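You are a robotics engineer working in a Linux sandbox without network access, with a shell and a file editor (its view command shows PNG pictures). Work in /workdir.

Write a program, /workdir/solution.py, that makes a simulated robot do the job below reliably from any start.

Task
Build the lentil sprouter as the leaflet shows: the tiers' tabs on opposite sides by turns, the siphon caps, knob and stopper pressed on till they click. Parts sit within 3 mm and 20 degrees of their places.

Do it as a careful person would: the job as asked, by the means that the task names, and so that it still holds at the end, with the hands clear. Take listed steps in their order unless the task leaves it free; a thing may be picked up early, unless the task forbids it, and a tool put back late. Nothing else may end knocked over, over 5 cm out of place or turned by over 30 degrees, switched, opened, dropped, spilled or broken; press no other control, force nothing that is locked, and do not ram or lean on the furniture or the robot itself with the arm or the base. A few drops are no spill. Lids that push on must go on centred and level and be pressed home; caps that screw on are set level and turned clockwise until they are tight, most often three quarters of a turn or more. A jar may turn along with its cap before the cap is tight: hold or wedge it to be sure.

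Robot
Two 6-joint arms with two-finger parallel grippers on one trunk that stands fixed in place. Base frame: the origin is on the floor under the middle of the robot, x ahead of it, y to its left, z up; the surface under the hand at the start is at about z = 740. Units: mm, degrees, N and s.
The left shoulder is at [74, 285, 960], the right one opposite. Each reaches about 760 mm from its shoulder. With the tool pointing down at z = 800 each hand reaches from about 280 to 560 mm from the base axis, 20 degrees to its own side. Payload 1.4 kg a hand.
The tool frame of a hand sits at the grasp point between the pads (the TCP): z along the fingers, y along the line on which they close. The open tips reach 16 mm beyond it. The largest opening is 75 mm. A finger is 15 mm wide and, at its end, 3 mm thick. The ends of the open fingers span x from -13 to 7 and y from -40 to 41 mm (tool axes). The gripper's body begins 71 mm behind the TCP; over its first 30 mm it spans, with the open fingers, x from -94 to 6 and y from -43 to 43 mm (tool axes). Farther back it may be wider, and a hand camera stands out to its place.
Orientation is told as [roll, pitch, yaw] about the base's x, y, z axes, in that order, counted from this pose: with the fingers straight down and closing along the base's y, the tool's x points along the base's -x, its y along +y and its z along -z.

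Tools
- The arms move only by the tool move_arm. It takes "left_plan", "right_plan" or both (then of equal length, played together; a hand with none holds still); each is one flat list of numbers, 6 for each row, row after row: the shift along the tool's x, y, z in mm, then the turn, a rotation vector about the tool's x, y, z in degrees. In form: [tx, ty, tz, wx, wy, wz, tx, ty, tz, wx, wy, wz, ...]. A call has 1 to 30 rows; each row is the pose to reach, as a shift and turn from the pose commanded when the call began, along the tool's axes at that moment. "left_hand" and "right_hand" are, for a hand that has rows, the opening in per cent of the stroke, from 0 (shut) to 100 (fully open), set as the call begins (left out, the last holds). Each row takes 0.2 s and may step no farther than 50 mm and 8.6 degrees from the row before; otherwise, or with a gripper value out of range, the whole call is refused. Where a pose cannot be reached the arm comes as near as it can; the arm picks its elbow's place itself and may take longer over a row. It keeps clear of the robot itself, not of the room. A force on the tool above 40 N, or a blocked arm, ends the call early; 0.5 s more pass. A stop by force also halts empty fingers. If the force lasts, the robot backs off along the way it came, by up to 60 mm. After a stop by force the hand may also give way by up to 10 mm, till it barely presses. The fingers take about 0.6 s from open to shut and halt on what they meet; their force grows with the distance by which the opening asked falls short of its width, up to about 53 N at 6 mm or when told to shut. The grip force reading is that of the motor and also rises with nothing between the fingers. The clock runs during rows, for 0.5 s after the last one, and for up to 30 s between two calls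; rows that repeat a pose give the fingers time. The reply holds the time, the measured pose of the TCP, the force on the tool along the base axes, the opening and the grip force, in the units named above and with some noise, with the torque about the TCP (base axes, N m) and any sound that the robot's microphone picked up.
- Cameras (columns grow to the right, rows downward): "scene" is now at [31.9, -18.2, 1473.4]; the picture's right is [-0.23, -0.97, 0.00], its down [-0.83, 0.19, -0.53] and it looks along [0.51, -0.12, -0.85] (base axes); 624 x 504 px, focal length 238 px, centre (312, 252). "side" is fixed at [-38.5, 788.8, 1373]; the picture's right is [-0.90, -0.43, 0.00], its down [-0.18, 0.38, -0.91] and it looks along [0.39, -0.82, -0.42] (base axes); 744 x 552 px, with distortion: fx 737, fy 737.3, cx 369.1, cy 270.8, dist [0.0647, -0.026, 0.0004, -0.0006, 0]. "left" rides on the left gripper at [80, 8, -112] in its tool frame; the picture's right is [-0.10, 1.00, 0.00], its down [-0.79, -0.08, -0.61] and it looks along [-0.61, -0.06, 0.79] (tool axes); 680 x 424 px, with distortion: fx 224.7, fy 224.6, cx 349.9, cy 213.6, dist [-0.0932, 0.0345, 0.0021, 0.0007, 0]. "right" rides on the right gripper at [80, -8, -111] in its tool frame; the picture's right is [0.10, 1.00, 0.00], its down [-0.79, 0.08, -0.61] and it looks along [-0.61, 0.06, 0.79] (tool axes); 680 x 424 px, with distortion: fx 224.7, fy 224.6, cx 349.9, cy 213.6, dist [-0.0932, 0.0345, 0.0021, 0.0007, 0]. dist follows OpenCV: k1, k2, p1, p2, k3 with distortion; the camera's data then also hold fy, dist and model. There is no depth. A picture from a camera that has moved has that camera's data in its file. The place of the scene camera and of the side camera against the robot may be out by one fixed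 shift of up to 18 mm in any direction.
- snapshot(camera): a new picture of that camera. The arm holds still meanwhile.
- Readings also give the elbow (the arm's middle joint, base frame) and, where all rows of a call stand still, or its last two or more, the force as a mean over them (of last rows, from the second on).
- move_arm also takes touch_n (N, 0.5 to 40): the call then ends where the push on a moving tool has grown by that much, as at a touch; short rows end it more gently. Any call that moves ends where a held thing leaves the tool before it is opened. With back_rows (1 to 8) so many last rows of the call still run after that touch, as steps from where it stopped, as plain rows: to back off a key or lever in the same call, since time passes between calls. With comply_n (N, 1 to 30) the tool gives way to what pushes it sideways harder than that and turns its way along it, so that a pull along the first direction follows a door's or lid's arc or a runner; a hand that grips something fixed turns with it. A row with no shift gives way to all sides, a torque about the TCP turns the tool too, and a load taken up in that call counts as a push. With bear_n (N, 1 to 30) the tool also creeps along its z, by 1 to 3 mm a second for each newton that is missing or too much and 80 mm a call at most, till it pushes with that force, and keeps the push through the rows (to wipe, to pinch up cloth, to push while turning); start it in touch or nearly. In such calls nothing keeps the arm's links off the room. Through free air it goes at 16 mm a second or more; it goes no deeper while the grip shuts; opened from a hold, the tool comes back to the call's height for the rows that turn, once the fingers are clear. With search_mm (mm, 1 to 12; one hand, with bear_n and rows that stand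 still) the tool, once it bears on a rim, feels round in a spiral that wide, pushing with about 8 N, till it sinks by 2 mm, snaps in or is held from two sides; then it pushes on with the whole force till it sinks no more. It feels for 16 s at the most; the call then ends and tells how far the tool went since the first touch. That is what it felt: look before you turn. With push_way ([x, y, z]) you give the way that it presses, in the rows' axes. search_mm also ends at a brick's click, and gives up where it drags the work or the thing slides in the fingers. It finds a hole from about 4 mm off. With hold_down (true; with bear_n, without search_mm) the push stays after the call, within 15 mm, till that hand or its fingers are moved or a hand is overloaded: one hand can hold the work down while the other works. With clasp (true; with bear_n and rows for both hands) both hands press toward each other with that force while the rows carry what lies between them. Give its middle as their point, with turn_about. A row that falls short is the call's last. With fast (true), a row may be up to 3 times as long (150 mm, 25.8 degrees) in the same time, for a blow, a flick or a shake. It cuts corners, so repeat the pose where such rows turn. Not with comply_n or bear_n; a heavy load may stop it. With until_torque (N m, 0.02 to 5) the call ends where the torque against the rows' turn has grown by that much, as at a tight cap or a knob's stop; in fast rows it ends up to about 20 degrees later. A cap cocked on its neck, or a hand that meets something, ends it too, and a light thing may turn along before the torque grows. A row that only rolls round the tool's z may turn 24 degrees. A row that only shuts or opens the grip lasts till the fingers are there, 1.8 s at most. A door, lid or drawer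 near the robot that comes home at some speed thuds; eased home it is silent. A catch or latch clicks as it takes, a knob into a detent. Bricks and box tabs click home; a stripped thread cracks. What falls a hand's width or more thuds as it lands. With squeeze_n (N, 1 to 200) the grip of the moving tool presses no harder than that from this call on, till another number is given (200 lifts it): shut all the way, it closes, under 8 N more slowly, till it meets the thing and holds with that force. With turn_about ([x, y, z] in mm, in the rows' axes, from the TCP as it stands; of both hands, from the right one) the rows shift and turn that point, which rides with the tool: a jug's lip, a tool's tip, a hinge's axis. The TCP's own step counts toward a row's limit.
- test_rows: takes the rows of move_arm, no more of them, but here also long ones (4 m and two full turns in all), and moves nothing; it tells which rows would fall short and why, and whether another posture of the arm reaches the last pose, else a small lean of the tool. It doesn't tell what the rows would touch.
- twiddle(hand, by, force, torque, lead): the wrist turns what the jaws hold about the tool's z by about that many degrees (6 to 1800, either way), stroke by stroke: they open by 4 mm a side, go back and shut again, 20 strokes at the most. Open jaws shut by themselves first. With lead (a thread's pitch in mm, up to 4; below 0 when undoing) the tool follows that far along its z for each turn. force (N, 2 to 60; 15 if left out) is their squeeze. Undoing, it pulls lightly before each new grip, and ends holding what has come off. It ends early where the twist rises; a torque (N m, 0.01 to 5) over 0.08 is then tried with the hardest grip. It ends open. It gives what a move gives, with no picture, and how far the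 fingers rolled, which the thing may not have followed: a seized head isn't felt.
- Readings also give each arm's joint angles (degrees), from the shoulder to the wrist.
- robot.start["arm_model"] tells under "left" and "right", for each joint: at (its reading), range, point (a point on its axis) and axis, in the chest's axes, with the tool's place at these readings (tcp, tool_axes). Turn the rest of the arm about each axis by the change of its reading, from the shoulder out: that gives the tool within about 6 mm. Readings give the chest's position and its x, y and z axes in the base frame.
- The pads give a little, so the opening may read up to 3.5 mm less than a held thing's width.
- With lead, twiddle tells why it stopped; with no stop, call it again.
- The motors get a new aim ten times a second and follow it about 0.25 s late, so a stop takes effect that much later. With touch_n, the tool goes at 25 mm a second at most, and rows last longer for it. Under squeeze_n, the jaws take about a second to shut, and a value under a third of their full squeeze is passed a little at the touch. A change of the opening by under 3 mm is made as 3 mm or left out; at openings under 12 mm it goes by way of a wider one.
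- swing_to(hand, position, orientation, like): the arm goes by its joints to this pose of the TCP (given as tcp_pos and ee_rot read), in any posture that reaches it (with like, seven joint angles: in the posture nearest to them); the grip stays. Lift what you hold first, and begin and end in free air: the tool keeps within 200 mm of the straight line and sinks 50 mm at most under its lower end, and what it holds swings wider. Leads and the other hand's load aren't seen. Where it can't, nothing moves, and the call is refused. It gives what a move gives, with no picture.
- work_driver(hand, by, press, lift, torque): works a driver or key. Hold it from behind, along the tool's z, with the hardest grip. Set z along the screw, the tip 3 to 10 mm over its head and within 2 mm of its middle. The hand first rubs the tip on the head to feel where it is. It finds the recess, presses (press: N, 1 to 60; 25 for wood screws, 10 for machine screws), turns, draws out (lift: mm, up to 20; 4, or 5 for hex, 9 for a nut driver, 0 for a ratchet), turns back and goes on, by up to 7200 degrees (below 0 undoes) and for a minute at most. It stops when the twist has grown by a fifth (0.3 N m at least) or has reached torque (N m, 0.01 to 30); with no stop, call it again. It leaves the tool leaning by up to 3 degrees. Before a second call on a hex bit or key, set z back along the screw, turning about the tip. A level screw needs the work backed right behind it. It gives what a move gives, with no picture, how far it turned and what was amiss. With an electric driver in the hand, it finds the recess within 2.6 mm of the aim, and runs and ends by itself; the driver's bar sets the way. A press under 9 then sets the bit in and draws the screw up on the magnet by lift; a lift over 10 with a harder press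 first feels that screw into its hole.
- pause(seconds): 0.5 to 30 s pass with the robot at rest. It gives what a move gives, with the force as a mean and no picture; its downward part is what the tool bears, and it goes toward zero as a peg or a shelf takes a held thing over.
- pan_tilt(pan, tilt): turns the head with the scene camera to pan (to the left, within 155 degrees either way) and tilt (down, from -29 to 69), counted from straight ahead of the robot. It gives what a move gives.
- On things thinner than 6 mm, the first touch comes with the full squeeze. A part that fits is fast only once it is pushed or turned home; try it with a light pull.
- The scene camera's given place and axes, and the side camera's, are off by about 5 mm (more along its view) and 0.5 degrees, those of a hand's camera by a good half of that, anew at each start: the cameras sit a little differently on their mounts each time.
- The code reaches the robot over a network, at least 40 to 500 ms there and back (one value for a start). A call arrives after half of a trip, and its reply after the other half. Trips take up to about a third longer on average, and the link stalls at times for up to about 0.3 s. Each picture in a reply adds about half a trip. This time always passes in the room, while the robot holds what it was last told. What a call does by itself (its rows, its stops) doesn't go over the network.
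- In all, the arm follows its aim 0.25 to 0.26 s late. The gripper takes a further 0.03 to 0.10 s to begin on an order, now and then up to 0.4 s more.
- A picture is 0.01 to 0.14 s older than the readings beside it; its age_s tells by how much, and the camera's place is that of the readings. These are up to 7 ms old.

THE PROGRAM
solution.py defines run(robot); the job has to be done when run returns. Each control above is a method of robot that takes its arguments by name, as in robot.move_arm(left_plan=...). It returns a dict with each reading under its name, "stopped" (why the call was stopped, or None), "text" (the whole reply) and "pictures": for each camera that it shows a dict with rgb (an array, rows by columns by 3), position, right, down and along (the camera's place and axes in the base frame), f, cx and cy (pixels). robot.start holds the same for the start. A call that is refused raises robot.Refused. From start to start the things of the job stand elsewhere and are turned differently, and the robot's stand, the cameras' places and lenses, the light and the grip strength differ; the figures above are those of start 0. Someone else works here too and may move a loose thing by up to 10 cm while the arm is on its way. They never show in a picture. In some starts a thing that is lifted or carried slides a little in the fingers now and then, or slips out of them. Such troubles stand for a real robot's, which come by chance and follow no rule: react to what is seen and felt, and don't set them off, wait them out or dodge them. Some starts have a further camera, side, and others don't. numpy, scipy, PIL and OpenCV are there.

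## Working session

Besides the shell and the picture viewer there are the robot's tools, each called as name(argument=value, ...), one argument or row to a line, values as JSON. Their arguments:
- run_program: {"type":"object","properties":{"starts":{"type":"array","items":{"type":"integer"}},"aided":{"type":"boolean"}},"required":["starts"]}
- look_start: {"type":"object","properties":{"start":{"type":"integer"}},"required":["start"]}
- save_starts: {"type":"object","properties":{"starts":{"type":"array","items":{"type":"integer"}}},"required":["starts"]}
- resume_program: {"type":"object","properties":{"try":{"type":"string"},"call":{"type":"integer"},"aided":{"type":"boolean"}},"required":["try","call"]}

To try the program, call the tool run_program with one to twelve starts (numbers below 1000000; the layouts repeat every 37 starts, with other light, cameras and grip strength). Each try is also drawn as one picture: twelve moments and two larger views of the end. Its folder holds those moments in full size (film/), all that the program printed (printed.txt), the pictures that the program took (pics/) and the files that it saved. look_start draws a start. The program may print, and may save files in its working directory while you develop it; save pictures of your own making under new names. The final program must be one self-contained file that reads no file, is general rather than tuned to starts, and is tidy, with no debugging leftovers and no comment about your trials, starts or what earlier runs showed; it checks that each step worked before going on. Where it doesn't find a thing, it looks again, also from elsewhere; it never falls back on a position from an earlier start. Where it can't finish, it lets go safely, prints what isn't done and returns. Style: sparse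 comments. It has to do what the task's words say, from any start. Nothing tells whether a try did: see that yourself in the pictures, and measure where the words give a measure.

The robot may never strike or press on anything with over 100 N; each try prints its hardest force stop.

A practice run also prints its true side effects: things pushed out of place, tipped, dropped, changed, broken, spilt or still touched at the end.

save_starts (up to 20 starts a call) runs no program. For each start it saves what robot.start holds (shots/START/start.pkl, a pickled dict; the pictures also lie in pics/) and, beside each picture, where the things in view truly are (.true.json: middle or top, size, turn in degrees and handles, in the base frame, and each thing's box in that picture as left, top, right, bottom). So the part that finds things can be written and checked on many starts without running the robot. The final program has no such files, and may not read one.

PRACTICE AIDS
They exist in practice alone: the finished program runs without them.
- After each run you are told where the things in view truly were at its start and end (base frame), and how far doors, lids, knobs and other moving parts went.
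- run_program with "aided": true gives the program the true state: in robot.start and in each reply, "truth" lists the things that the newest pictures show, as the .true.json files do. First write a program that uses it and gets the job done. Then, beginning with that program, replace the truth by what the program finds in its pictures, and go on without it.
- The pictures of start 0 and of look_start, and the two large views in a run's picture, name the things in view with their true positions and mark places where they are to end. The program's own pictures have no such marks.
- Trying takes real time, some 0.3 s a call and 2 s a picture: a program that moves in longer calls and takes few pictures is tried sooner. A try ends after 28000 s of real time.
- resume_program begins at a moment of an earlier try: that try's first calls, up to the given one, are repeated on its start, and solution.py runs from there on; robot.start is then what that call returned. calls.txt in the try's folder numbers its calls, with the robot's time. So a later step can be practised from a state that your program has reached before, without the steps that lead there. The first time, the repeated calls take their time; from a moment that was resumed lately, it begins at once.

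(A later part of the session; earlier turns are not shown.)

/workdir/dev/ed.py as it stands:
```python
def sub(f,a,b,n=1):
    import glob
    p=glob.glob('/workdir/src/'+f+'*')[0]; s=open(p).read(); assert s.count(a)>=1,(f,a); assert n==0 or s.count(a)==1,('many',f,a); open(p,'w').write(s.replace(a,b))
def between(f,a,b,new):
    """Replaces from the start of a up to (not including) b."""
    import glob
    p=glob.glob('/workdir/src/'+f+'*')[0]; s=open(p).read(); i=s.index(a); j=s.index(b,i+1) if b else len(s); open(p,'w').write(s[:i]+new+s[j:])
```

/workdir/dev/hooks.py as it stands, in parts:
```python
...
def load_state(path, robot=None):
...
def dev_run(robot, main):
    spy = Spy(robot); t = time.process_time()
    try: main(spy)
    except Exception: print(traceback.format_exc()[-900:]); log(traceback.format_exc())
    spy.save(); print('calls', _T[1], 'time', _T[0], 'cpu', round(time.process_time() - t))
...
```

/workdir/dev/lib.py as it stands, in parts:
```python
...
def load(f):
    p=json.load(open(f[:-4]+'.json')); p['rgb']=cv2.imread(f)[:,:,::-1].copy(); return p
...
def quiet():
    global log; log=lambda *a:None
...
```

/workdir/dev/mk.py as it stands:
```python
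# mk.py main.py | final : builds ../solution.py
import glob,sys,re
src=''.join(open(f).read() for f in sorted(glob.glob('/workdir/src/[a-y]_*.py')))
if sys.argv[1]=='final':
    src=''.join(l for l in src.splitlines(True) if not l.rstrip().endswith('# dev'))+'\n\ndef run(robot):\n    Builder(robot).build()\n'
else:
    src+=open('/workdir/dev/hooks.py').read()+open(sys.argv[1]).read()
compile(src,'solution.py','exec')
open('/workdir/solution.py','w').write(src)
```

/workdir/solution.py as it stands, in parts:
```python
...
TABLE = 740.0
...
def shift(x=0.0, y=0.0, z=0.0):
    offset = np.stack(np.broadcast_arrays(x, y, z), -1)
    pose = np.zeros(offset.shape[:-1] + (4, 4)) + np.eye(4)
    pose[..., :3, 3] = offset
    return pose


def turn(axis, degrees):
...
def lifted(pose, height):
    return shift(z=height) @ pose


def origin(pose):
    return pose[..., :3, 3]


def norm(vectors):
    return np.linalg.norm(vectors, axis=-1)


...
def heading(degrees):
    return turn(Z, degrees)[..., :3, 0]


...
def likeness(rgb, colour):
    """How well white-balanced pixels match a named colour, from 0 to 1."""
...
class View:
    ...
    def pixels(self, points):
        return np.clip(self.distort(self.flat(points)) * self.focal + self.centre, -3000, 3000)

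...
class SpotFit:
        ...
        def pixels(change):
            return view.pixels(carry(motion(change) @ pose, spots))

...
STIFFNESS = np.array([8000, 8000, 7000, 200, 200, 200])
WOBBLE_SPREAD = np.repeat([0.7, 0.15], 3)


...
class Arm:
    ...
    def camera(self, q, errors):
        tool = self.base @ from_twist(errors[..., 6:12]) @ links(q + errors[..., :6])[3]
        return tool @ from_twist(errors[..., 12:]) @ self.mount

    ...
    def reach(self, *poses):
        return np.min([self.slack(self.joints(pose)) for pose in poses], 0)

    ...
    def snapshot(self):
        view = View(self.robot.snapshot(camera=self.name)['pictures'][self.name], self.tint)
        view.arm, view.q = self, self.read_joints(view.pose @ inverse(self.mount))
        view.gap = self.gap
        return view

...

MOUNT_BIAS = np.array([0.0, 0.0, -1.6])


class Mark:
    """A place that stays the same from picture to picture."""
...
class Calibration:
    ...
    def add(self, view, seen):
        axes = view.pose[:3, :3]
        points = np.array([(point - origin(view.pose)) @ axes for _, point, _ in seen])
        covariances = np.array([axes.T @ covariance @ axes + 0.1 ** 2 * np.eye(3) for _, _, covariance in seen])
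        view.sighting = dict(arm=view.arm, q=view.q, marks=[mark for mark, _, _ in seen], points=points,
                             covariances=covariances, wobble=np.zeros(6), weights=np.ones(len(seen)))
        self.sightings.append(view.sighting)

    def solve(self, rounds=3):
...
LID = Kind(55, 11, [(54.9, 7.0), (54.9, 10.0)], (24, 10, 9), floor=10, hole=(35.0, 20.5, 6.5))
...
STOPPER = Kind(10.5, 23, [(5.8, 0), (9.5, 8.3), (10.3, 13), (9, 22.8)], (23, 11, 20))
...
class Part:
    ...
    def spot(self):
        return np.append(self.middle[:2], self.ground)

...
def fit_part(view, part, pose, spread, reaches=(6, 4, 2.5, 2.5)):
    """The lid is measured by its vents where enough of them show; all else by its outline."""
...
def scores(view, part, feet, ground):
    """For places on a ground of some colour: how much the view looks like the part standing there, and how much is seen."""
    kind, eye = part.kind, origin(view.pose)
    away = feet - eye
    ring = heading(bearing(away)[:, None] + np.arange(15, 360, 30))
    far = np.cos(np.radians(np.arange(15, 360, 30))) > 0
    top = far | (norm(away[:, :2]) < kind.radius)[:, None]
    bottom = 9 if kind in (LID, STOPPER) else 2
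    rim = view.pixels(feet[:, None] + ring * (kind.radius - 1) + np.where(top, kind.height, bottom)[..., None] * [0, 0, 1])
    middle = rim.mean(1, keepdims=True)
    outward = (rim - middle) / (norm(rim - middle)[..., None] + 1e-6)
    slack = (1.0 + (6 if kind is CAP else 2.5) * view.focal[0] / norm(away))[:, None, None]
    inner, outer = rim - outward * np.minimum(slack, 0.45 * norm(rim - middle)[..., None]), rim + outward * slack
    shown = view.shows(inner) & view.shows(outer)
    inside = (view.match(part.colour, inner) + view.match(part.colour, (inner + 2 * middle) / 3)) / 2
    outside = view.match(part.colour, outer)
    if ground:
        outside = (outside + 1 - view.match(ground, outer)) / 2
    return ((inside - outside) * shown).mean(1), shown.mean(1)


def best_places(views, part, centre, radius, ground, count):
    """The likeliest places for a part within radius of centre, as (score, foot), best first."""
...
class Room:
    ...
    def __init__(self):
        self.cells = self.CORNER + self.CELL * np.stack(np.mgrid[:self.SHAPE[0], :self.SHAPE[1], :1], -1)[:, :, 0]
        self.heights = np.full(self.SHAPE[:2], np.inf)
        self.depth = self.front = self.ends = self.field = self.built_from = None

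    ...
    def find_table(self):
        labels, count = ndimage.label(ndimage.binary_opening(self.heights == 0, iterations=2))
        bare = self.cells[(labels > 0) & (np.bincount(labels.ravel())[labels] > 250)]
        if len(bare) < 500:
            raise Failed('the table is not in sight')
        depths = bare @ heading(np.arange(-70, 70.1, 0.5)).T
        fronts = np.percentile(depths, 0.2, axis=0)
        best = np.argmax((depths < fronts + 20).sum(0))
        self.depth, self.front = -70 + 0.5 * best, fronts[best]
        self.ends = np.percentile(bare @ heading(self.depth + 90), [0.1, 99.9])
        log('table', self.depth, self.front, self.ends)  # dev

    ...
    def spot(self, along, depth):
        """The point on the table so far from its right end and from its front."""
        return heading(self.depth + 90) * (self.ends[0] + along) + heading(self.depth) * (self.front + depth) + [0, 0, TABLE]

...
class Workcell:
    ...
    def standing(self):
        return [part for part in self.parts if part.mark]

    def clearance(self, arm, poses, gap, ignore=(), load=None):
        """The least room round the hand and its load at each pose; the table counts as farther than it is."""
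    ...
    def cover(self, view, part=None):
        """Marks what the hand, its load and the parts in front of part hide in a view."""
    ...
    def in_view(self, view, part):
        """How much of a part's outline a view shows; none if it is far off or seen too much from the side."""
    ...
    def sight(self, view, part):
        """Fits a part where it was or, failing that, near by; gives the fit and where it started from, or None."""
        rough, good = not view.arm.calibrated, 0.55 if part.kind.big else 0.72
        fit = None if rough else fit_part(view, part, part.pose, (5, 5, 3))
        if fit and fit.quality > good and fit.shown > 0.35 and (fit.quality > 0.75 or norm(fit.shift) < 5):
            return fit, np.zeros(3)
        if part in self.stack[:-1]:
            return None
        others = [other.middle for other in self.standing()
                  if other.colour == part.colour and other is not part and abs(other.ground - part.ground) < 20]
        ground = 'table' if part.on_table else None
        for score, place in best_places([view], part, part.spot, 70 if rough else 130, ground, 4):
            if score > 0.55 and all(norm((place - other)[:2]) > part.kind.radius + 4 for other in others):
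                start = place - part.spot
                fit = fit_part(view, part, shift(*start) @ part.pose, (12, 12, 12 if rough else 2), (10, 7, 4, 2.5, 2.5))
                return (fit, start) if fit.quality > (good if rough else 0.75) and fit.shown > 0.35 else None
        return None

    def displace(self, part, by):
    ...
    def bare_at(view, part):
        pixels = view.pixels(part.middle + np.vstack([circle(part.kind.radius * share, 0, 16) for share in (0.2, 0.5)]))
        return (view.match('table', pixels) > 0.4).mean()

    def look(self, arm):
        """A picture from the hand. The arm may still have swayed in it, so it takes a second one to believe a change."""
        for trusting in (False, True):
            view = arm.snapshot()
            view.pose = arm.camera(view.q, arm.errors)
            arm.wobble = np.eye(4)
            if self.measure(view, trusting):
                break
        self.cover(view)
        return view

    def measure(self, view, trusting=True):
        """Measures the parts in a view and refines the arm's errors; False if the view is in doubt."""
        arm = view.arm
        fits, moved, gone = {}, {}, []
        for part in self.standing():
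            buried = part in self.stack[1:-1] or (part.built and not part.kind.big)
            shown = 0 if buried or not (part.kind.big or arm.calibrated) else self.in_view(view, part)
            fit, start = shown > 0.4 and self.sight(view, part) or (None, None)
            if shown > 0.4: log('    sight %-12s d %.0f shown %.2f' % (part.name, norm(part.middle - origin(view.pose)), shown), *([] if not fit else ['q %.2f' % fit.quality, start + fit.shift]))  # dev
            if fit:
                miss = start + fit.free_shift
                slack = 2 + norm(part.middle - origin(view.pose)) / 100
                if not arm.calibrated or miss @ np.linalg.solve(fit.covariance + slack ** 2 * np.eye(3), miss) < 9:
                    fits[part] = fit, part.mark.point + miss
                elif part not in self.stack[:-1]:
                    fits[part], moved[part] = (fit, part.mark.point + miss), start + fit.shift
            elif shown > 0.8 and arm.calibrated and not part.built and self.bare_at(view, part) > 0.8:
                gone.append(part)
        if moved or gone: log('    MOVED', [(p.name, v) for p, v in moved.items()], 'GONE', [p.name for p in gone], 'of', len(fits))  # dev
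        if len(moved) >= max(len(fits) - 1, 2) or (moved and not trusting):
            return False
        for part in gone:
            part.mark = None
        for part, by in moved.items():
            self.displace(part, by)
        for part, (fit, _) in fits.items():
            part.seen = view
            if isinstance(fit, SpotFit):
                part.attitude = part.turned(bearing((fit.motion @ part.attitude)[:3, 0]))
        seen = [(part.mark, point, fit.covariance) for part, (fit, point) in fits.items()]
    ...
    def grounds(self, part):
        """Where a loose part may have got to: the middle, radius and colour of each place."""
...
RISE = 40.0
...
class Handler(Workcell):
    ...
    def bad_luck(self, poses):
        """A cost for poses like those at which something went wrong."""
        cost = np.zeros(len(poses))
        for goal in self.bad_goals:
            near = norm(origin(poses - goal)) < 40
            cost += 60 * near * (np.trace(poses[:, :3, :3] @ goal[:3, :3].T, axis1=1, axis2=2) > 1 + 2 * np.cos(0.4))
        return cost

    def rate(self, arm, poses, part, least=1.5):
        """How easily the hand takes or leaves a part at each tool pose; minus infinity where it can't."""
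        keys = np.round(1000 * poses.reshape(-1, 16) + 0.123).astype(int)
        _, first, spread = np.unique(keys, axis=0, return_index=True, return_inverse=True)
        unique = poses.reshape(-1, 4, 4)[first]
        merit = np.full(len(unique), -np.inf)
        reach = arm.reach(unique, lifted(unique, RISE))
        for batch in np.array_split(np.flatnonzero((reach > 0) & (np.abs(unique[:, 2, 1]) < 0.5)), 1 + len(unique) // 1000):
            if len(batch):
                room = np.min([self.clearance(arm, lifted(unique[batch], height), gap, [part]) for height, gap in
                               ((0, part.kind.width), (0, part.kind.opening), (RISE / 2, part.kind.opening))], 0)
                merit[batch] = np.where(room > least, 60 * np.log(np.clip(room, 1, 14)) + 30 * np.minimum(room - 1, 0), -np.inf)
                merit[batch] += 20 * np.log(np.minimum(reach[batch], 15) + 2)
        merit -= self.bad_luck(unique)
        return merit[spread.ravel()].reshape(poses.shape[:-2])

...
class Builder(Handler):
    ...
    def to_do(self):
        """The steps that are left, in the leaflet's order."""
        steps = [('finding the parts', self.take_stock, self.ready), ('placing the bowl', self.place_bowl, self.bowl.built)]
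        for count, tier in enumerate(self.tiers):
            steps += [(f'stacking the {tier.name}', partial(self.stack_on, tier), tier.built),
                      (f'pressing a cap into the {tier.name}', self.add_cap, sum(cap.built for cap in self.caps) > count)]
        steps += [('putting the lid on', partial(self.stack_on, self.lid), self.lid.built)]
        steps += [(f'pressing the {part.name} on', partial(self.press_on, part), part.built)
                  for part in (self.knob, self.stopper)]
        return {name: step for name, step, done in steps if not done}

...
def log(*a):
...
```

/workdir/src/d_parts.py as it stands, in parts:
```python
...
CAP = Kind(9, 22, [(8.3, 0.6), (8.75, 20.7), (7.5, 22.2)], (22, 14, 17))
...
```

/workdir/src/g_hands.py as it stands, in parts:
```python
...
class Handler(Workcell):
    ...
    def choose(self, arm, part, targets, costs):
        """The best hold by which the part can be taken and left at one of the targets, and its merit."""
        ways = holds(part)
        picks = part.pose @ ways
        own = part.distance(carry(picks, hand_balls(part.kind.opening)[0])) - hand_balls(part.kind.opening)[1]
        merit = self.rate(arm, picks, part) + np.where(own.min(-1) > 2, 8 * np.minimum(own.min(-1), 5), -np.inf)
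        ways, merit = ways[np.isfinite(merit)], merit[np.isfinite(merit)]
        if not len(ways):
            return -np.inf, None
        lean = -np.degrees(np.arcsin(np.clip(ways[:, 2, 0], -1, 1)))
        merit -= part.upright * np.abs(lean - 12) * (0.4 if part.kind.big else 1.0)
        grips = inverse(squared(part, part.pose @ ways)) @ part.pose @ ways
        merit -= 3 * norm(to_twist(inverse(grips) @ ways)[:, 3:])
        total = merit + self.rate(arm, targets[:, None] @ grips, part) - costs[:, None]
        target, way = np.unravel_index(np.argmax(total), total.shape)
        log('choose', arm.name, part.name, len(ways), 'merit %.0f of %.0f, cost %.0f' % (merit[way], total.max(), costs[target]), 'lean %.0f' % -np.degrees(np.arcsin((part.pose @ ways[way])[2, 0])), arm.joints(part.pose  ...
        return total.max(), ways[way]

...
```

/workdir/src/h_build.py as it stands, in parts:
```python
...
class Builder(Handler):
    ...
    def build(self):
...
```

View /workdir/dev/a.png

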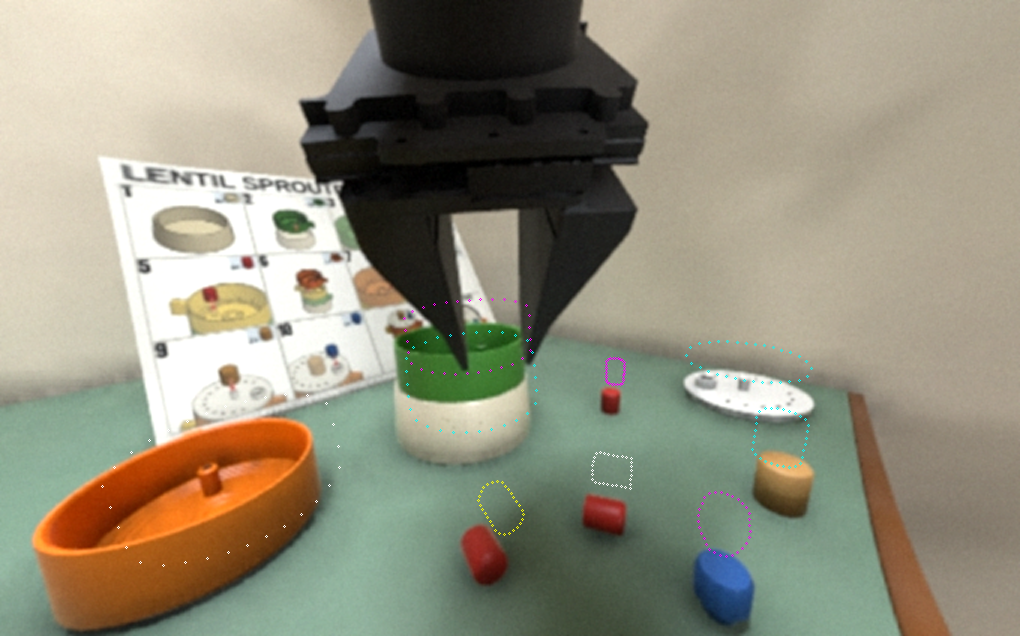

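```bash
cd /workdir/dev; cat > t51.py <<'E'
exec(open('lib.py').read()); quiet()
run=sys.argv[1]; d='/workdir/runs/'+run
st,calls=pickle.load(open(d+'/calls.pkl','rb'))
c=load_state(glob.glob(d+'/state_*done3.pkl')[0]); arm=c.main
L=open(d+'/out.txt').read().split('\n')
rows=[]
for k,(n,kw,r) in enumerate(calls):
    if n=='snapshot' and kw['camera']==arm.name and k>24:
        q=np.array(r[arm.name+'_joint angles']); w=[l for l in L if l.split()[:1]==[str(k+1)] and ' look ' in l]
        if q[4]<35 or not w: print(k+1,q[[1,3,4,5,6]],'pitch %.0f'%(q[1]+q[3]+q[4]),w[0].split('miss')[0][12:] if w else 'NONE')
E
python t51.py 035_start1 | head -50; python t51.py 034_start1 | head -50
```

```text
Traceback (most recent call last):
  File "/workdir/dev/t51.py", line 9, in <module>
    q=np.array(r[arm.name+'_joint angles']); w=[l for l in L if l.split()[:1]==[str(k+1)] and ' look ' in l]
               ~^^^^^^^^^^^^^^^^^^^^^^^^^^
KeyError: 'left_joint angles'
Traceback (most recent call last):
  File "/workdir/dev/t51.py", line 9, in <module>
    q=np.array(r[arm.name+'_joint angles']); w=[l for l in L if l.split()[:1]==[str(k+1)] and ' look ' in l]
               ~^^^^^^^^^^^^^^^^^^^^^^^^^^
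KeyError: 'left_joint angles'
```

```bash
cd /workdir/dev; sed -i "s/q=np.array(r\[arm.name+'_joint angles'\])/q=np.array(next(x[2] for x in calls[k::-1] if x[0]=='move_arm')[arm.name+'_joint angles'])/" t51.py; python t51.py 035_start1 | head -40 | cut -c1-130; echo; python t51.py 034_start1 | head -40 | cut -c1-130
```

```text
29 [61.7 43.9 29.5 89.8  0.9] pitch 135  look left 2 wobble [ 0.16 -0.73 -1.61  0.25 -0.13  0.04] 
32 [ 65.8  40.   33.8  67.9 -27.4] pitch 140  look left 2 wobble [-1.23 -0.21 -0.91  0.1  -0.22 -0.09] 
35 [67.8 44.8 18.7 98.3  9.6] pitch 131  look left 1 wobble [ 0.55 -0.81 -0.96  0.16  0.1   0.01] 
38 [70.  42.6 17.4 99.1 10.7] pitch 130  look left 1 wobble [ 0.73  0.07 -0.84  0.04  0.11  0.05] 
41 [72.7 43.  14.7 99.1 10.8] pitch 130 NONE
49 [32.3 90.5 22.  88.6  0.5] pitch 145  look left 3 wobble [ 0.49 -0.35 -0.08 -0.02  0.08 -0.12] 
68 [  4.1 136.3   2.3 113.2  33.6] pitch 143 NONE
102 [  3.2 137.2   2.2 112.6  33.4] pitch 143  look left 6 wobble [ 0.72 -0.57 -0.59  0.22  0.17 -0.02] 
108 [ 19.1 134.8  -2.3 132.7  59.4] pitch 152  look left 4 wobble [0.79 0.47 0.48 0.   0.14 0.09] 
110 [ 23.5 135.8  -8.4 132.6  58.7] pitch 151  look left 2 wobble [ 0.5   0.28 -0.19 -0.03  0.09 -0.01] 
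112 [ 28.1 135.7 -12.3 132.4  58.8] pitch 151  look left 1 wobble [ 0.1   0.65 -0.26 -0.08  0.01  0.  ] 
118 [ 23.7 130.3  16.9 118.7 -96.4] pitch 171  look left 5 wobble [-0.82 -0.65  0.57  0.05  0.14 -0.06] 
139 [ 26.2 117.7  31.6 104.8  94.2] pitch 176  look left 4 wobble [-0.5   0.66 -0.58 -0.04 -0.14 -0.08] 
141 [ 29.2 118.7  27.7 104.8  94.3] pitch 176  look left 4 wobble [-0.47  1.12 -0.55 -0.08 -0.07 -0.08] 
162 [  5.8 135.9  33.7 100.2  93.4] pitch 175  look left 2 wobble [-0.33 -0.89 -0.6   0.12 -0.08 -0.13] 
164 [  7.9 137.4  30.  100.2  93.4] pitch 175  look left 2 wobble [-0.18 -0.6  -0.79  0.05 -0.05 -0.16] 
166 [ 13.  139.7  22.6 100.4  93.4] pitch 175  look left 2 wobble [-0.35  0.04 -0.34 -0.07  0.05 -0.26] 
193 [ 24.9 107.3  28.   52.1 -66. ] pitch 160  look left 5 wobble [-0.75 -0.22  0.26  0.18 -0.04 -0.03] 
207 [ 26.3 125.6  21.2 118.6 -92.8] pitch 173  look left 4 wobble [-0.4   0.35  0.87 -0.17  0.01  0.05] 
218 [ 24.1 107.8  32.9  89.5   0.5] pitch 165  look left 5 wobble [ 0.42 -0.07 -0.02 -0.02 -0.07  0.11] 
225 [ 24.6 113.6  33.3  99.5  73.7] pitch 172  look left 4 wobble [ 0.17  0.6  -0.82 -0.07 -0.11 -0.03] 
228 [ 27.9 115.6  28.2  99.1  73. ] pitch 172  look left 3 wobble [-0.01  0.55 -0.79 -0.11 -0.14  0.03] 
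230 [ 30.7 116.5  24.9  99.1  73.1] pitch 172  look left 3 wobble [-0.26  1.21 -0.17 -0.21 -0.04 -0.12] 
258 [ 17.1 125.8  32.5 105.6  92.4] pitch 175  look left 1 wobble [ 0.06  0.56 -0.52 -0.06 -0.01 -0.02] 
260 [ 20.9 127.8  26.7 105.2  92.4] pitch 175  look left 1 wobble [ 0.09  0.31 -1.25 -0.01 -0.04 -0.01] 
314 [64.1 42.1 29.  89.2  0.7] pitch 135  look left 1 wobble [ 0.72 -0.95 -0.84  0.21  0.1   0.07] 
317 [ 68.   46.3  19.3 121.1  32. ] pitch 134  look left 1 wobble [ 0.8  -0.9   0.75  0.06  0.1   0.05] 
320 [ 69.8  48.1  16.  121.1  32.4] pitch 134  look left 1 wobble [ 0.27 -0.96  0.62  0.09  0.03  0.01] 
323 [ 71.3  48.2  14.2 121.1  32.5] pitch 134 NONE
416 [ 14.  125.2   5.9  89.1   0.7] pitch 145  look left 2 wobble [ 0.48 -0.54  0.26  0.08  0.05 -0.08] 
419 [ 19.6 116.6  17.6  66.8 -46.5] pitch 154  look left 1 wobble [-0.43  0.    0.07 -0.01 -0.06 -0.03] 

29 [61.8 43.2 29.6 89.9  0.9] pitch 135  look left 2 wobble [ 0.06 -0.77 -1.39  0.24 -0.12  0.08] 
32 [64.7 50.8 14.7 93.7  5.3] pitch 130  look left 2 wobble [-0.37 -0.9  -0.88  0.17  0.01 -0.06] 
35 [66.1 51.  12.6 93.9  5.3] pitch 130  look left 2 wobble [-0.53 -0.22 -1.03  0.06 -0.26  0.06] 
38 [68.9 50.9 10.1 94.4  5.7] pitch 130  look left 1 wobble [-0.35  0.13  0.16 -0.01 -0.01 -0.02] 
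46 [32.1 90.4 22.2 88.6  0.5] pitch 145  look left 3 wobble [ 0.51 -0.26 -0.06 -0.01  0.06 -0.06] 
64 [  4.8 136.5   1.2 113.8  33.3] pitch 142  look left 6 wobble [ 0.04  1.51  1.26 -0.33  0.09 -0.17] 
70 [ 19.7 134.7  -2.5 132.7  59.3] pitch 152  look left 4 wobble [ 1.08 -0.73  0.54  0.07  0.18  0.18] 
73 [ 24.1 135.5  -8.8 132.6  58.4] pitch 151  look left 3 wobble [ 0.78  0.05  0.34  0.08  0.18 -0.07] 
75 [ 28.1 135.4 -12.1 132.3  58.4] pitch 151  look left 2 wobble [ 0.02 -0.14 -0.7  -0.01 -0.03  0.1 ] 
81 [ 24.2 130.3  16.4 119.5 -96. ] pitch 171  look left 5 wobble [-0.43 -1.06  0.83  0.03  0.13 -0.1 ] 
101 [ 27.1 116.7  32.9  74.9 -98.6] pitch 177  look left 4 wobble [ 0.1   0.24 -0.44 -0.01  0.17 -0.03] 
103 [ 30.  117.5  29.4  74.8 -98.1] pitch 177  look left 4 wobble [ 0.1   0.21 -1.2  -0.01  0.16 -0.11] 
131 [  6.1 136.   33.1 100.1  91.7] pitch 175  look left 2 wobble [-0.25 -1.15 -0.24  0.18 -0.06 -0.05] 
133 [  7.7 137.7  29.4 100.1  91.8] pitch 175  look left 2 wobble [-0.37 -0.84 -0.3   0.1  -0.07 -0.1 ] 
136 [ 12.8 139.9  22.4 100.4  91.7] pitch 175  look left 2 wobble [-0.34 -0.25  0.25 -0.02  0.02 -0.18] 
164 [ 25.  107.1  27.9  52.3 -65.9] pitch 160  look left 5 wobble [-0.64  0.05  0.46  0.2   0.01  0.  ] 
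173 [ 53.5  83.7  53.3 135.  112. ] pitch 190 NONE
179 [ 26.4 125.9  20.5 118.8 -93.5] pitch 173  look left 3 wobble [-0.18  0.25  0.99 -0.14 -0.01  0.13] 
190 [ 23.7 108.7  32.1  89.7   0.6] pitch 164  look left 5 wobble [ 0.39 -0.01 -0.26  0.01 -0.1   0.14] 
199 [ 27.4 116.5  31.4  99.7  93.7] pitch 175  look left 2 wobble [-0.01  0.36 -0.6  -0.04 -0.07  0.04] 
201 [ 30.2 117.4  27.6  99.7  93.8] pitch 175  look left 2 wobble [-0.03  1.03 -0.1  -0.12  0.    0.01] 
228 [ 17.  126.   31.5 100.7  89.5] pitch 174  look left 1 wobble [ 0.13 -0.16 -1.09  0.07 -0.03  0.01] 
230 [ 20.8 128.1  25.5 100.7  89.3] pitch 174  look left 1 wobble [ 0.18  0.51 -0.9  -0.05 -0.01 -0.02] 
297 [64.4 42.2 28.9 89.5  0.6] pitch 136  look left 1 wobble [-0.15 -1.36 -0.61  0.24 -0.02 -0.01] 
300 [ 67.9  45.6  20.1 120.8  32.1] pitch 134  look left 1 wobble [ 1.05 -0.93  0.61  0.07  0.13  0.07] 
303 [ 70.6  46.1  16.7 121.4  32.8] pitch 133 NONE
306 [ 71.7  47.8  14.2 121.2  32.2] pitch 134 NONE
354 [ 46.4  38.1  77.7  75.6 -44.8] pitch 162 NONE
377 [ 35.3  55.   62.5 111.8  44.4] pitch 153 NONE
380 [ 42.4  42.9  75.2  63.6 -60.4] pitch 160 NONE
386 [ 41.   49.6  66.9 100.3  30.5] pitch 158 NONE
395 [ 34.   74.1  74.4  95.6 -31.1] pitch 182 NONE
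398 [ 33.   58.6  82.4  89.7 -49.1] pitch 174 NONE
410 [ 40.8  50.5  66.3 100.   29.6] pitch 158 NONE
419 [ 33.7  74.4  74.2  95.4 -30.9] pitch 182 NONE
422 [ 33.3  58.2  82.4  89.8 -49.5] pitch 174 NONE
```

```bash
cd /workdir/dev; cat > e46.py <<'E'
from ed import *
between('f_','    def look(self, arm):','        for part in gone:','''    def look(self, arm):
        """A picture from the hand. A change is believed only when a second picture, with the arm at rest, shows it."""
        for trusting in (False, True):
            if trusting:
                self.robot.pause(seconds=0.7)
            view = arm.snapshot()
            view.pose = arm.camera(view.q, arm.errors)
            arm.wobble = np.eye(4)
            if self.measure(view, trusting):
                break
        self.cover(view)
        return view

    def compare(self, view):
        """The parts that a view shows, each with its fit and its place; by how much some have moved; those gone."""
        calibrated = view.arm.calibrated
        fits, moved, gone = {}, {}, []
        for part in self.standing():
            buried = part in self.stack[1:-1] or (part.built and not part.kind.big)
            shown = self.in_view(view, part) if not buried and (part.kind.big or calibrated) else 0
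            fit, start = self.sight(view, part) if shown > 0.4 else (None, None)
            if shown > 0.4: log('    sight %-12s d %.0f shown %.2f' % (part.name, norm(part.middle - origin(view.pose)), shown), *([] if not fit else ['q %.2f' % fit.quality, start + fit.shift]))  # dev
            if fit:
                miss = start + fit.free_shift
                slack = 2 + norm(part.middle - origin(view.pose)) / 100
                steady = not calibrated or miss @ np.linalg.solve(fit.covariance + slack ** 2 * np.eye(3), miss) < 9
                if steady or part not in self.stack[:-1]:
                    fits[part] = fit, part.mark.point + miss
                    if not steady:
                        moved[part] = start + fit.shift
            elif shown > 0.8 and calibrated and not part.built and self.bare_at(view, part) > 0.8:
                gone.append(part)
        return fits, moved, gone

    def measure(self, view, trusting=True):
        """Updates the parts and refines the arm's errors from a view; False if the view is in doubt."""
        arm = view.arm
        fits, moved, gone = self.compare(view)
        if moved or gone: log('    MOVED', [(p.name, v) for p, v in moved.items()], 'GONE', [p.name for p in gone], 'of', len(fits))  # dev
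        if not trusting and (moved or gone or not fits):
            return False
        if (len(moved) > 1 and len(fits) - len(moved) < 2) or (len(gone) > 1 and not fits):
            return False
''')
sub('f_','''        """Fits a part where it was or, failing that, near by; gives the fit and where it started from, or None."""''','''        """Fits a part where it was or, failing that, near by; gives the fit, if any, and where it started from."""''')
sub('f_','''        if part in self.stack[:-1]:
            return None
''','''        if part in self.stack[:-1]:
            return None, None
''')
sub('f_','''                return (fit, start) if fit.quality > (good if rough else 0.75) and fit.shown > 0.35 else None
        return None
''','''                return fit if fit.quality > (good if rough else 0.75) and fit.shown > 0.35 else None, start
        return None, None
''')
E
python e46.py; python mk.py final; python -m pyflakes ../solution.py 2>&1 | head; awk 'length>120{print FILENAME":"FNR": "length}' ../solution.py | wc -l; wc -l ../solution.py; awk 'length>120{print FNR": "$0}' ../solution.py
```

```text
python3.13: No module named pyflakes
15
1907 ../solution.py
770:     return shift(spot[..., 0], spot[..., 1], spot[..., 2] + height) @ turn(Z, yaw) @ turn(Y, tilt) @ shift(z=-kind.height / 2)
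774:     """For places on a ground of some colour: how much the view looks like the part standing there, and how much is seen."""
781:     rim = view.pixels(feet[:, None] + ring * (kind.radius - 1) + np.where(top, kind.height, bottom)[..., None] * [0, 0, 1])
828:         table = cv2.erode((likeness(view.smooth, 'table') > 0.4).astype(np.float32), np.ones((2, 2))) * (1 - view.hidden)
853:         return heading(self.depth + 90) * (self.ends[0] + along) + heading(self.depth) * (self.front + depth) + [0, 0, TABLE]
1064:                 fit = fit_part(view, part, shift(*start) @ part.pose, (12, 12, 12 if rough else 2), (10, 7, 4, 2.5, 2.5))
1188:             for score, foot in [place for ground in self.grounds(part) for place in best_places(views, part, *ground, 6)]:
1218:             return np.mean([fit.misfit for fit in fits]), shift(*np.median([fit.shift for fit in fits], 0) * [1, 1, 0]) @ pose
1316:         """Pictures from several sides, which calibrate the arm and show what stands where; later ones from elsewhere."""
1322:             merit = np.minimum(room, 40) * 4 - distance / 4 - np.abs(lean - lean_wish) * 1.5 - np.abs(swing - swing_wish)
1485:         for batch in np.array_split(np.flatnonzero((reach > 0) & (np.abs(unique[:, 2, 1]) < 0.5)), 1 + len(unique) // 1000):
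1489:                 merit[batch] = np.where(room > least, 60 * np.log(np.clip(room, 1, 14)) + 30 * np.minimum(room - 1, 0), -np.inf)
1848:         """Takes a cap that has gone astray first, lest it be built in, or else one that the stack will get in the way of."""
1885:         steps = [('finding the parts', self.take_stock, self.ready), ('placing the bowl', self.place_bowl, self.bowl.built)]
1888:                       (f'pressing a cap into the {tier.name}', self.add_cap, sum(cap.built for cap in self.caps) > count)]
```

```bash
cd /workdir/dev; cat > e47.py <<'E'
from ed import *
sub('d_','''    return shift(spot[..., 0], spot[..., 1], spot[..., 2] + height) @ turn(Z, yaw) @ turn(Y, tilt) @ shift(z=-kind.height / 2)
''','''    middle = shift(spot[..., 0], spot[..., 1], spot[..., 2] + height)
    return middle @ turn(Z, yaw) @ turn(Y, tilt) @ shift(z=-kind.height / 2)
''')
sub('d_','''"""For places on a ground of some colour: how much the view looks like the part standing there, and how much is seen."""''','''"""For places on a ground of some colour: how well the view shows the part there, and how much of it."""''')
sub('d_','''    bottom = 9 if kind in (LID, STOPPER) else 2
    rim = view.pixels(feet[:, None] + ring * (kind.radius - 1) + np.where(top, kind.height, bottom)[..., None] * [0, 0, 1])
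''','''    heights = np.where(top, kind.height, 9 if kind in (LID, STOPPER) else 2)
    rim = view.pixels(feet[:, None] + ring * (kind.radius - 1) + heights[..., None] * [0, 0, 1])
''')
sub('e_','''        table = cv2.erode((likeness(view.smooth, 'table') > 0.4).astype(np.float32), np.ones((2, 2))) * (1 - view.hidden)
''','''        table = (likeness(view.smooth, 'table') > 0.4).astype(np.float32)
        table = cv2.erode(table, np.ones((2, 2))) * (1 - view.hidden)
''')
sub('e_','''        return heading(self.depth + 90) * (self.ends[0] + along) + heading(self.depth) * (self.front + depth) + [0, 0, TABLE]
''','''        return origin(turn(Z, self.depth) @ shift(self.front + depth, self.end + along, TABLE))
''')
sub('e_','self.depth = self.front = self.ends = ','self.depth = self.front = self.end = ')
sub('e_','self.ends = np.percentile(bare @ heading(self.depth + 90), [0.1, 99.9])','self.end = np.percentile(bare @ heading(self.depth + 90), 0.1)')
sub('e_','self.front, self.ends)','self.front, self.end)')
sub('e_','self.ends[0]','self.end',0)
sub('e_','labels, count = ndimage.label','labels, _ = ndimage.label')
sub('f_','''                fit = fit_part(view, part, shift(*start) @ part.pose, (12, 12, 12 if rough else 2), (10, 7, 4, 2.5, 2.5))
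''','''                spread = (12, 12, 12 if rough else 2)
                fit = fit_part(view, part, shift(*start) @ part.pose, spread, (10, 7, 4, 2.5, 2.5))
''')
sub('f_','''            for score, foot in [place for ground in self.grounds(part) for place in best_places(views, part, *ground, 6)]:
''','''            places = [place for ground in self.grounds(part) for place in best_places(views, part, *ground, 6)]
            for score, foot in places:
''')
sub('f_','''            return np.mean([fit.misfit for fit in fits]), shift(*np.median([fit.shift for fit in fits], 0) * [1, 1, 0]) @ pose
''','''            x, y, _ = np.median([fit.shift for fit in fits], 0)
            return np.mean([fit.misfit for fit in fits]), shift(x, y) @ pose
''')
sub('f_','"""Pictures from several sides, which calibrate the arm and show what stands where; later ones from elsewhere."""','"""Pictures from several sides, new ones each time, which calibrate the arm and show what stands where."""')
sub('f_','''merit = np.minimum(room, 40) * 4 - distance / 4 - np.abs(lean - lean_wish) * 1.5 - np.abs(swing - swing_wish)
''','''merit = np.minimum(room, 40) * 4 - distance / 4 - abs(lean - lean_wish) * 1.5 - abs(swing - swing_wish)
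''')
between('g_','        for batch in np.array_split','        merit -= self.bad_luck(unique)','''        usable = np.flatnonzero((reach > 0) & (np.abs(unique[:, 2, 1]) < 0.5))
        stages = (0, part.kind.width), (0, part.kind.opening), (RISE / 2, part.kind.opening)
        for first in range(0, len(usable), 500):
            batch = usable[first:first + 500]
            room = np.min([self.clearance(arm, lifted(unique[batch], up), gap, [part]) for up, gap in stages], 0)
            ease = 60 * np.log(np.clip(room, 1, 14)) + 30 * np.minimum(room - 1, 0)
            merit[batch] = np.where(room > least, ease, -np.inf) + 20 * np.log(np.minimum(reach[batch], 15) + 2)
''')
sub('h_','''"""Takes a cap that has gone astray first, lest it be built in, or else one that the stack will get in the way of."""''','''"""Takes first a cap that has gone astray, lest it be built in, or else the one nearest the growing stack."""''')
between('h_',"        steps = [('finding the parts'","        steps += [('putting the lid on'","""        steps = [('finding the parts', self.take_stock, self.ready),
                 ('placing the bowl', self.place_bowl, self.bowl.built)]
        caps = sum(cap.built for cap in self.caps)
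        for count, tier in enumerate(self.tiers):
            steps += [(f'stacking the {tier.name}', partial(self.stack_on, tier), tier.built),
                      (f'pressing a cap into the {tier.name}', self.add_cap, caps > count)]
""")
sub('c_','''MOUNT_BIAS = np.array([0.0, 0.0, -1.6])


''','')
sub('c_','''WOBBLE_SPREAD = np.repeat([0.7, 0.15], 3)
''','''# How much the camera's pose may differ from the model in any one picture.
WOBBLE_SPREAD = np.repeat([0.7, 0.15], 3)
# How far the fingertips' outline seems shifted when the camera sits as it should.
MOUNT_BIAS = np.array([0.0, 0.0, -1.6])
''')
E
python e47.py; python mk.py final; awk 'length>120{print FNR": "$0}' ../solution.py; cat > unused.py <<'E'
import ast,collections
t=ast.parse(open('/workdir/solution.py').read())
loads=collections.Counter(); attrs_l=set(); attrs_s=set()
for n in ast.walk(t):
    if isinstance(n,ast.Name) and isinstance(n.ctx,ast.Load): loads[n.id]+=1
    if isinstance(n,ast.Attribute): (attrs_l if isinstance(n.ctx,ast.Load) else attrs_s).add(n.attr)
print('attrs',attrs_s-attrs_l)
for n in ast.walk(t):
    if isinstance(n,(ast.FunctionDef,ast.ClassDef)) and n.name not in loads and n.name not in attrs_l and not n.name.startswith('__'): print('def',n.name)
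    if isinstance(n,ast.FunctionDef):
        st={x.id for x in ast.walk(n) if isinstance(x,ast.Name) and isinstance(x.ctx,ast.Store)}|{a.arg for a in n.args.args}
        ld={x.id for x in ast.walk(n) if isinstance(x,ast.Name) and isinstance(x.ctx,ast.Load)}
        if st-ld-{'_','self'}: print(n.name,st-ld-{'_','self'})
for n in t.body:
    if isinstance(n,ast.Assign):
        for x in ast.walk(n):
            if isinstance(x,ast.Name) and isinstance(x.ctx,ast.Store) and x.id not in loads: print('const',x.id)
import builtins
defined={x.id for x in ast.walk(t) if isinstance(x,ast.Name) and isinstance(x.ctx,ast.Store)}|{x.name for x in ast.walk(t) if isinstance(x,(ast.FunctionDef,ast.ClassDef))}|{x.arg for x in ast.walk(t) if isinstance(x,ast.arg)}|{x.name for x in ast.walk(t) if isinstance(x,ast.ExceptHandler)}|{(a.asname or a.name) for x in ast.walk(t) if isinstance(x,(ast.Import,ast.ImportFrom)) for a in x.names}
print('undefined',set(loads)-defined-set(dir(builtins)))
E
python unused.py; grep -n "ends" ../src/*.py | grep -v "#\|\"\"\"" | cut -c1-140
```

```text
attrs set()
def run
choose {'target'}
undefined set()
../src/f_eyes.py:56:            ends = arm.joints(np.array([goal] if then is None else [goal, then]))
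../src/f_eyes.py:57:            if not np.isfinite(ends).all():
../src/f_eyes.py:59:            paths = self.plan(arm, ends[0], max(arm.gap, gap or 0))
../src/f_eyes.py:60:            path = next((path for path in paths if arm.admits(np.vstack([path[::2], ends[1:]]))), None)
```

```bash
cd /workdir/dev; cat > e48.py <<'E'
from ed import *
sub('g_','''        target, way = np.unravel_index(np.argmax(total), total.shape)
''','''        way = np.argmax(total.max(0))
        target = np.argmax(total[:, way])  # dev
''')
E
python e48.py; sed -i 's/    cell = U(open(path, .rb.)).load(); cell.robot = robot; /    cell = U(open(path, "rb")).load(); cell.robot = robot; cell.room.__dict__.setdefault("end", getattr(cell.room, "ends", [0])[0]); /' hooks.py; grep -c '"end"' hooks.py
cat > x8.py <<'E'
class B2(Builder):
    relayed = False
    def choose(self, arm, part, targets, costs):
        victim = self.tiers[1] if self.main.name == 'right' else self.caps[0]
        if part.kind is victim.kind and (part is victim or part.kind is CAP) and arm is self.main and not self.relayed:
            return -np.inf, None
        if arm is not self.main: self.relayed = True
        return super().choose(arm, part, targets, costs)
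    def to_do(self):
        left = super().to_do()
        return left if len(left) > (6 if self.main and self.main.name == 'right' else 7) else {}
def main(robot):
    B2(robot).build()
def run(robot): dev_run(robot, main)
E
python mk.py x8.py
```

```text
1
```

run_program(
  starts=[28,13,2],
  aided=true,
)

```text
start 28: the program ran to its end; ended at 239 s after 161 calls; force stops 0; side effects: none; picture: runs/036_start28/film.png
truly, at the start (base frame, mm): sprouter catch bowl middle [508.0, -118.0, 765.0], turned -89.0 degrees; green sprouting tier middle [540.0, -290.0, 761.0], turned -9.0 degrees; yellow sprouting tier middle [382.0, 132.0, 761.0], turned 40.0 degrees; orange sprouting tier middle [536.0, 68.0, 761.0], turned 18.0 degrees; sprouter lid middle [333.0, -366.0, 752.0], turned 171.0 degrees; siphon cap middle [447.0, -5.0, 751.0], turned -111.0 degrees; siphon cap middle [381.0, -162.0, 751.0], turned -70.0 degrees; siphon cap middle [411.0, -224.0, 749.0], turned -152.0 degrees; wooden lid knob middle [310.0, -162.0, 754.0], turned 175.0 degrees; filler stopper middle [352.0, -234.0, 752.0], turned 55.0 degrees; wing nut middle [310.0, 399.0, 750.0], turned -59.0 degrees; wing nut middle [309.0, 484.0, 750.0], turned -119.0 degrees; stuffer crosshead middle [402.0, 320.0, 751.0], turned -85.0 degrees; vent cap middle [307.0, 259.0, 748.0], turned -89.0 degrees; stuffing nozzle middle [339.0, 584.0, 751.0], turned -89.0 degrees; stuffer piston middle [541.0, 352.0, 822.0], turned -149.0 degrees
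truly, at the end (base frame, mm): sprouter catch bowl middle [428.0, -88.0, 765.0], turned -88.0 degrees; green sprouting tier middle [429.0, -98.0, 805.0], turned -89.0 degrees; yellow sprouting tier middle [430.0, -78.0, 841.0], turned 90.0 degrees; orange sprouting tier middle [536.0, 68.0, 761.0], turned 18.0 degrees; sprouter lid middle [333.0, -366.0, 752.0], turned 171.0 degrees; siphon cap middle [290.0, -30.0, 751.0], turned 129.0 degrees; siphon cap middle [430.0, -112.0, 805.0], turned -151.0 degrees; siphon cap middle [411.0, -224.0, 749.0], turned -152.0 degrees; wooden lid knob middle [310.0, -162.0, 754.0], turned 175.0 degrees; filler stopper middle [352.0, -234.0, 752.0], turned 55.0 degrees; wing nut middle [309.0, 484.0, 750.0], turned -119.0 degrees; wing nut middle [310.0, 399.0, 750.0], turned -59.0 degrees; stuffing nozzle middle [339.0, 584.0, 751.0], turned -89.0 degrees; vent cap middle [307.0, 259.0, 748.0], turned -89.0 degrees; stuffer crosshead middle [402.0, 320.0, 751.0], turned -85.0 degrees; stuffer stand middle [500.0, 512.0, 824.0], turned -89.0 degrees
Trouble: neither hand can take the yellow tier.
The sprouter is built.
calls 161 time 238.9 cpu 37

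start 13: the program ran to its end; ended at 293 s after 168 calls; force stops 0; side effects: none; picture: runs/036_start13/film.png
truly, at the start (base frame, mm): sprouter catch bowl middle [543.0, 176.0, 765.0], turned -44.0 degrees; green sprouting tier middle [687.0, 77.0, 761.0], turned 36.0 degrees; yellow sprouting tier middle [278.0, 247.0, 761.0], turned 115.0 degrees; orange sprouting tier middle [439.0, 300.0, 761.0], turned 87.0 degrees; sprouter lid middle [578.0, -61.0, 752.0], turned -24.0 degrees; siphon cap middle [395.0, 142.0, 749.0], turned 33.0 degrees; siphon cap middle [487.0, 74.0, 751.0], turned -39.0 degrees; siphon cap middle [567.0, 48.0, 749.0], turned -147.0 degrees; wooden lid knob middle [387.0, 10.0, 754.0], turned -121.0 degrees; filler stopper middle [341.0, 97.0, 752.0], turned 21.0 degrees; hand wheel middle [270.0, 433.0, 752.0], turned -44.0 degrees; stuffer crosshead middle [157.0, 410.0, 751.0], turned -40.0 degrees; stuffer piston middle [234.0, 532.0, 822.0], turned -104.0 degrees
truly, at the end (base frame, mm): sprouter catch bowl middle [543.0, 175.0, 765.0], turned -44.0 degrees; green sprouting tier middle [550.0, 168.0, 805.0], turned -45.0 degrees; yellow sprouting tier middle [278.0, 247.0, 761.0], turned 115.0 degrees; orange sprouting tier middle [439.0, 300.0, 761.0], turned 87.0 degrees; sprouter lid middle [578.0, -61.0, 752.0], turned -24.0 degrees; siphon cap middle [395.0, 142.0, 749.0], turned 33.0 degrees; siphon cap middle [487.0, 74.0, 751.0], turned -39.0 degrees; siphon cap middle [560.0, 158.0, 805.0], turned 124.0 degrees; wooden lid knob middle [387.0, 10.0, 754.0], turned -121.0 degrees; filler stopper middle [341.0, 97.0, 752.0], turned 21.0 degrees; stuffer crosshead middle [157.0, 410.0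, 751.0], turned -40.0 degrees; hand wheel middle [270.0, 433.0, 752.0], turned -44.0 degrees; stuffer piston middle [234.0, 532.0, 822.0], turned -104.0 degrees
Trouble: neither hand can take the siphon cap.
The sprouter is built.
calls 168 time 293.0 cpu 45

start 2: the program ran to its end; ended at 336 s after 211 calls; force stops 0; side effects: none; picture: runs/036_start2/film.png
truly, at the start (base frame, mm): sprouter catch bowl middle [649.0, -189.0, 765.0], turned -89.0 degrees; green sprouting tier middle [682.0, -360.0, 761.0], turned -9.0 degrees; yellow sprouting tier middle [497.0, 58.0, 761.0], turned 58.0 degrees; orange sprouting tier middle [675.0, -11.0, 761.0], turned 6.0 degrees; sprouter lid middle [507.0, -381.0, 752.0], turned -69.0 degrees; siphon cap middle [463.0, -172.0, 749.0], turned -164.0 degrees; siphon cap middle [582.0, -272.0, 751.0], turned -109.0 degrees; siphon cap middle [453.0, -244.0, 749.0], turned -149.0 degrees; wooden lid knob middle [400.0, -151.0, 754.0], turned -168.0 degrees; filler stopper middle [428.0, -279.0, 752.0], turned 11.0 degrees; vent cap middle [449.0, 188.0, 748.0], turned -89.0 degrees; wing nut middle [452.0, 328.0, 750.0], turned -59.0 degrees; stuffer crosshead middle [543.0, 250.0, 751.0], turned -85.0 degrees
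truly, at the end (base frame, mm): sprouter catch bowl middle [579.0, -160.0, 765.0], turned -92.0 degrees; green sprouting tier middle [580.0, -170.0, 805.0], turned -89.0 degrees; yellow sprouting tier middle [581.0, -150.0, 841.0], turned 88.0 degrees; orange sprouting tier middle [675.0, -11.0, 761.0], turned 6.0 degrees; sprouter lid middle [507.0, -381.0, 752.0], turned -69.0 degrees; siphon cap middle [580.0, -184.0, 805.0], turned -178.0 degrees; siphon cap middle [582.0, -272.0, 751.0], turned -109.0 degrees; siphon cap middle [453.0, -244.0, 749.0], turned -149.0 degrees; wooden lid knob middle [400.0, -151.0, 754.0], turned -168.0 degrees; filler stopper middle [428.0, -279.0, 752.0], turned 11.0 degrees; wing nut middle [451.0, 413.0, 750.0], turned -119.0 degrees; wing nut middle [452.0, 328.0, 750.0], turned -59.0 degrees; stuffing nozzle middle [480.0, 514.0, 751.0], turned -89.0 degrees
Trouble: neither hand can take the yellow tier.
The sprouter is built.
calls 211 time 336.4 cpu 57
```

```bash
cd /workdir/runs; for s in 28 13 2; do echo == $s; grep "choose\|TROUBLE\|DONE\|mount\|MOVED\|set down\|make room\|bowl sites" 036_start$s/out.txt | cut -c1-170 | tail -14; done
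```

```text
== 28
 23   31.4 DONE finding the parts
 26   48.4     MOVED [('bowl', array([-57.36,  20.8 ,   0.41]))] GONE [] of 2
 28   50.0     MOVED [('bowl', array([-78.93,  28.92,   0.51]))] GONE [] of 2
 28   50.0 DONE placing the bowl
 28   50.0 make room siphon cap 0.0
 34   58.6 choose right siphon cap 5 merit 162 of 416, cost -38 lean 15 [ 37.5   56.74  68.88  43.59  83.81 -31.7 ] [ 50.65  35.   108.61  40.67 106.63 100.58]
 51   88.3 set down [ 0.63 -0.17 -2.05]
 58   96.3 choose right green tier 315 merit 254 of 469, cost 0 lean 10 [ -3.36  59.52  61.27  51.95  90.36 -15.17] [ 30.37  31.64  99.77  52.31 102.05  98.93]
 83  130.7 DONE stacking the green tier
 89  142.7 choose right siphon cap 51 merit 222 of 350, cost 0 lean 45 [ 22.    24.02 149.91 -36.37  86.38  -5.69] [ 40.73  40.75  91.17  50.8  136.79  90.99]
117  182.9 DONE pressing a cap into the green tier
120  190.8 TROUBLE neither hand can take the yellow tier 
124  194.7 choose right yellow tier 284 merit 254 of 469, cost 0 lean 10 [ 53.33  57.57  62.98  61.52 101.55  92.82] [23.28 35.67 84.87 52.04 94.5  13.27]
158  232.8 DONE stacking the yellow tier
== 13
 23   37.5 mount left [[ 2.4   0.74 -2.25]
 23   37.5 DONE finding the parts
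 26   50.8 DONE placing the bowl
 29   55.6 choose left green tier 23 merit 236 of 451, cost 0 lean 50 [-26.54  70.91  50.65   7.83  82.02  -9.78] [ -2.36  45.49  83.35  52.66 140.47  90.81]
 63  104.3 DONE stacking the green tier
 69  111.3 TROUBLE neither hand can take the siphon cap 
 77  123.0 choose left siphon cap 23 merit 207 of 135, cost 264 lean -12 [-33.44  71.57  44.55  57.2   80.21 115.  ] [28.61 57.72 73.26 60.09 90.45 -3.41]
 96  164.0 set down [-0.48 -0.13  1.19]
106  175.7 choose left siphon cap 60 merit 193 of 400, cost 8 lean 42 [ 25.08  25.8  143.52 -31.15  80.51 -12.91] [ 15.99  34.25 129.25   4.34  61.24  91.74]
126  215.2 set down [-0.98  2.37 -2.06]
138  241.8 choose left siphon cap 56 merit 237 of 364, cost 0 lean 30 [ 29.22  27.05 127.09   5.    67.52 -48.19] [-15.77  42.49  85.54  21.19  90.42  -2.47]
165  286.6 DONE pressing a cap into the green tier
== 2
 26   53.2 choose right bowl 142 merit 249 of 563, cost -99 lean 25 [ 12.5   64.75  49.14  43.47  74.84 -29.28] [ 18.29  47.29  82.61  26.12  76.92 -23.72]
 43   79.4 set down [ 1.87  1.04 -1.96]
 50   86.6 DONE placing the bowl
 56   95.4 choose right green tier 96 merit 246 of 461, cost 0 lean 35 [ -8.39  65.22  52.    41.42  59.81 -49.97] [ 23.77  60.73  50.67  43.58 116.43  51.61]
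 81  132.0 DONE stacking the green tier
 87  139.9 choose right siphon cap 72 merit 228 of 131, cost 289 lean 24 [ 12.7   45.14  92.9   40.68  65.43 -87.06] [ 36.62  50.13  83.05  48.37 112.86 102.66]
104  180.3 set down [ 1.6   0.7  -0.62]
114  194.4 choose right siphon cap 85 merit 232 of 440, cost 6 lean 48 [ 33.65  33.67 134.25 -37.5   92.72   7.74] [ 48.22  61.2   71.53  56.05 117.06 -63.98]
132  230.2 set down [ 1.84 -0.79 -0.55]
142  244.6 choose right siphon cap 268 merit 247 of 372, cost 0 lean 20 [ 35.05  48.4   84.43  47.36 108.98 100.45] [13.15 55.13 59.77 44.97 97.14 26.2 ]
168  278.2 DONE pressing a cap into the green tier
171  283.3 TROUBLE neither hand can take the yellow tier 
175  287.2 choose right yellow tier 280 merit 254 of 469, cost 0 lean 15 [ 39.8   61.15  55.87  61.36 104.27  94.86] [10.45 52.75 54.12 58.45 97.5  34.52]
208  329.6 DONE stacking the yellow tier
```

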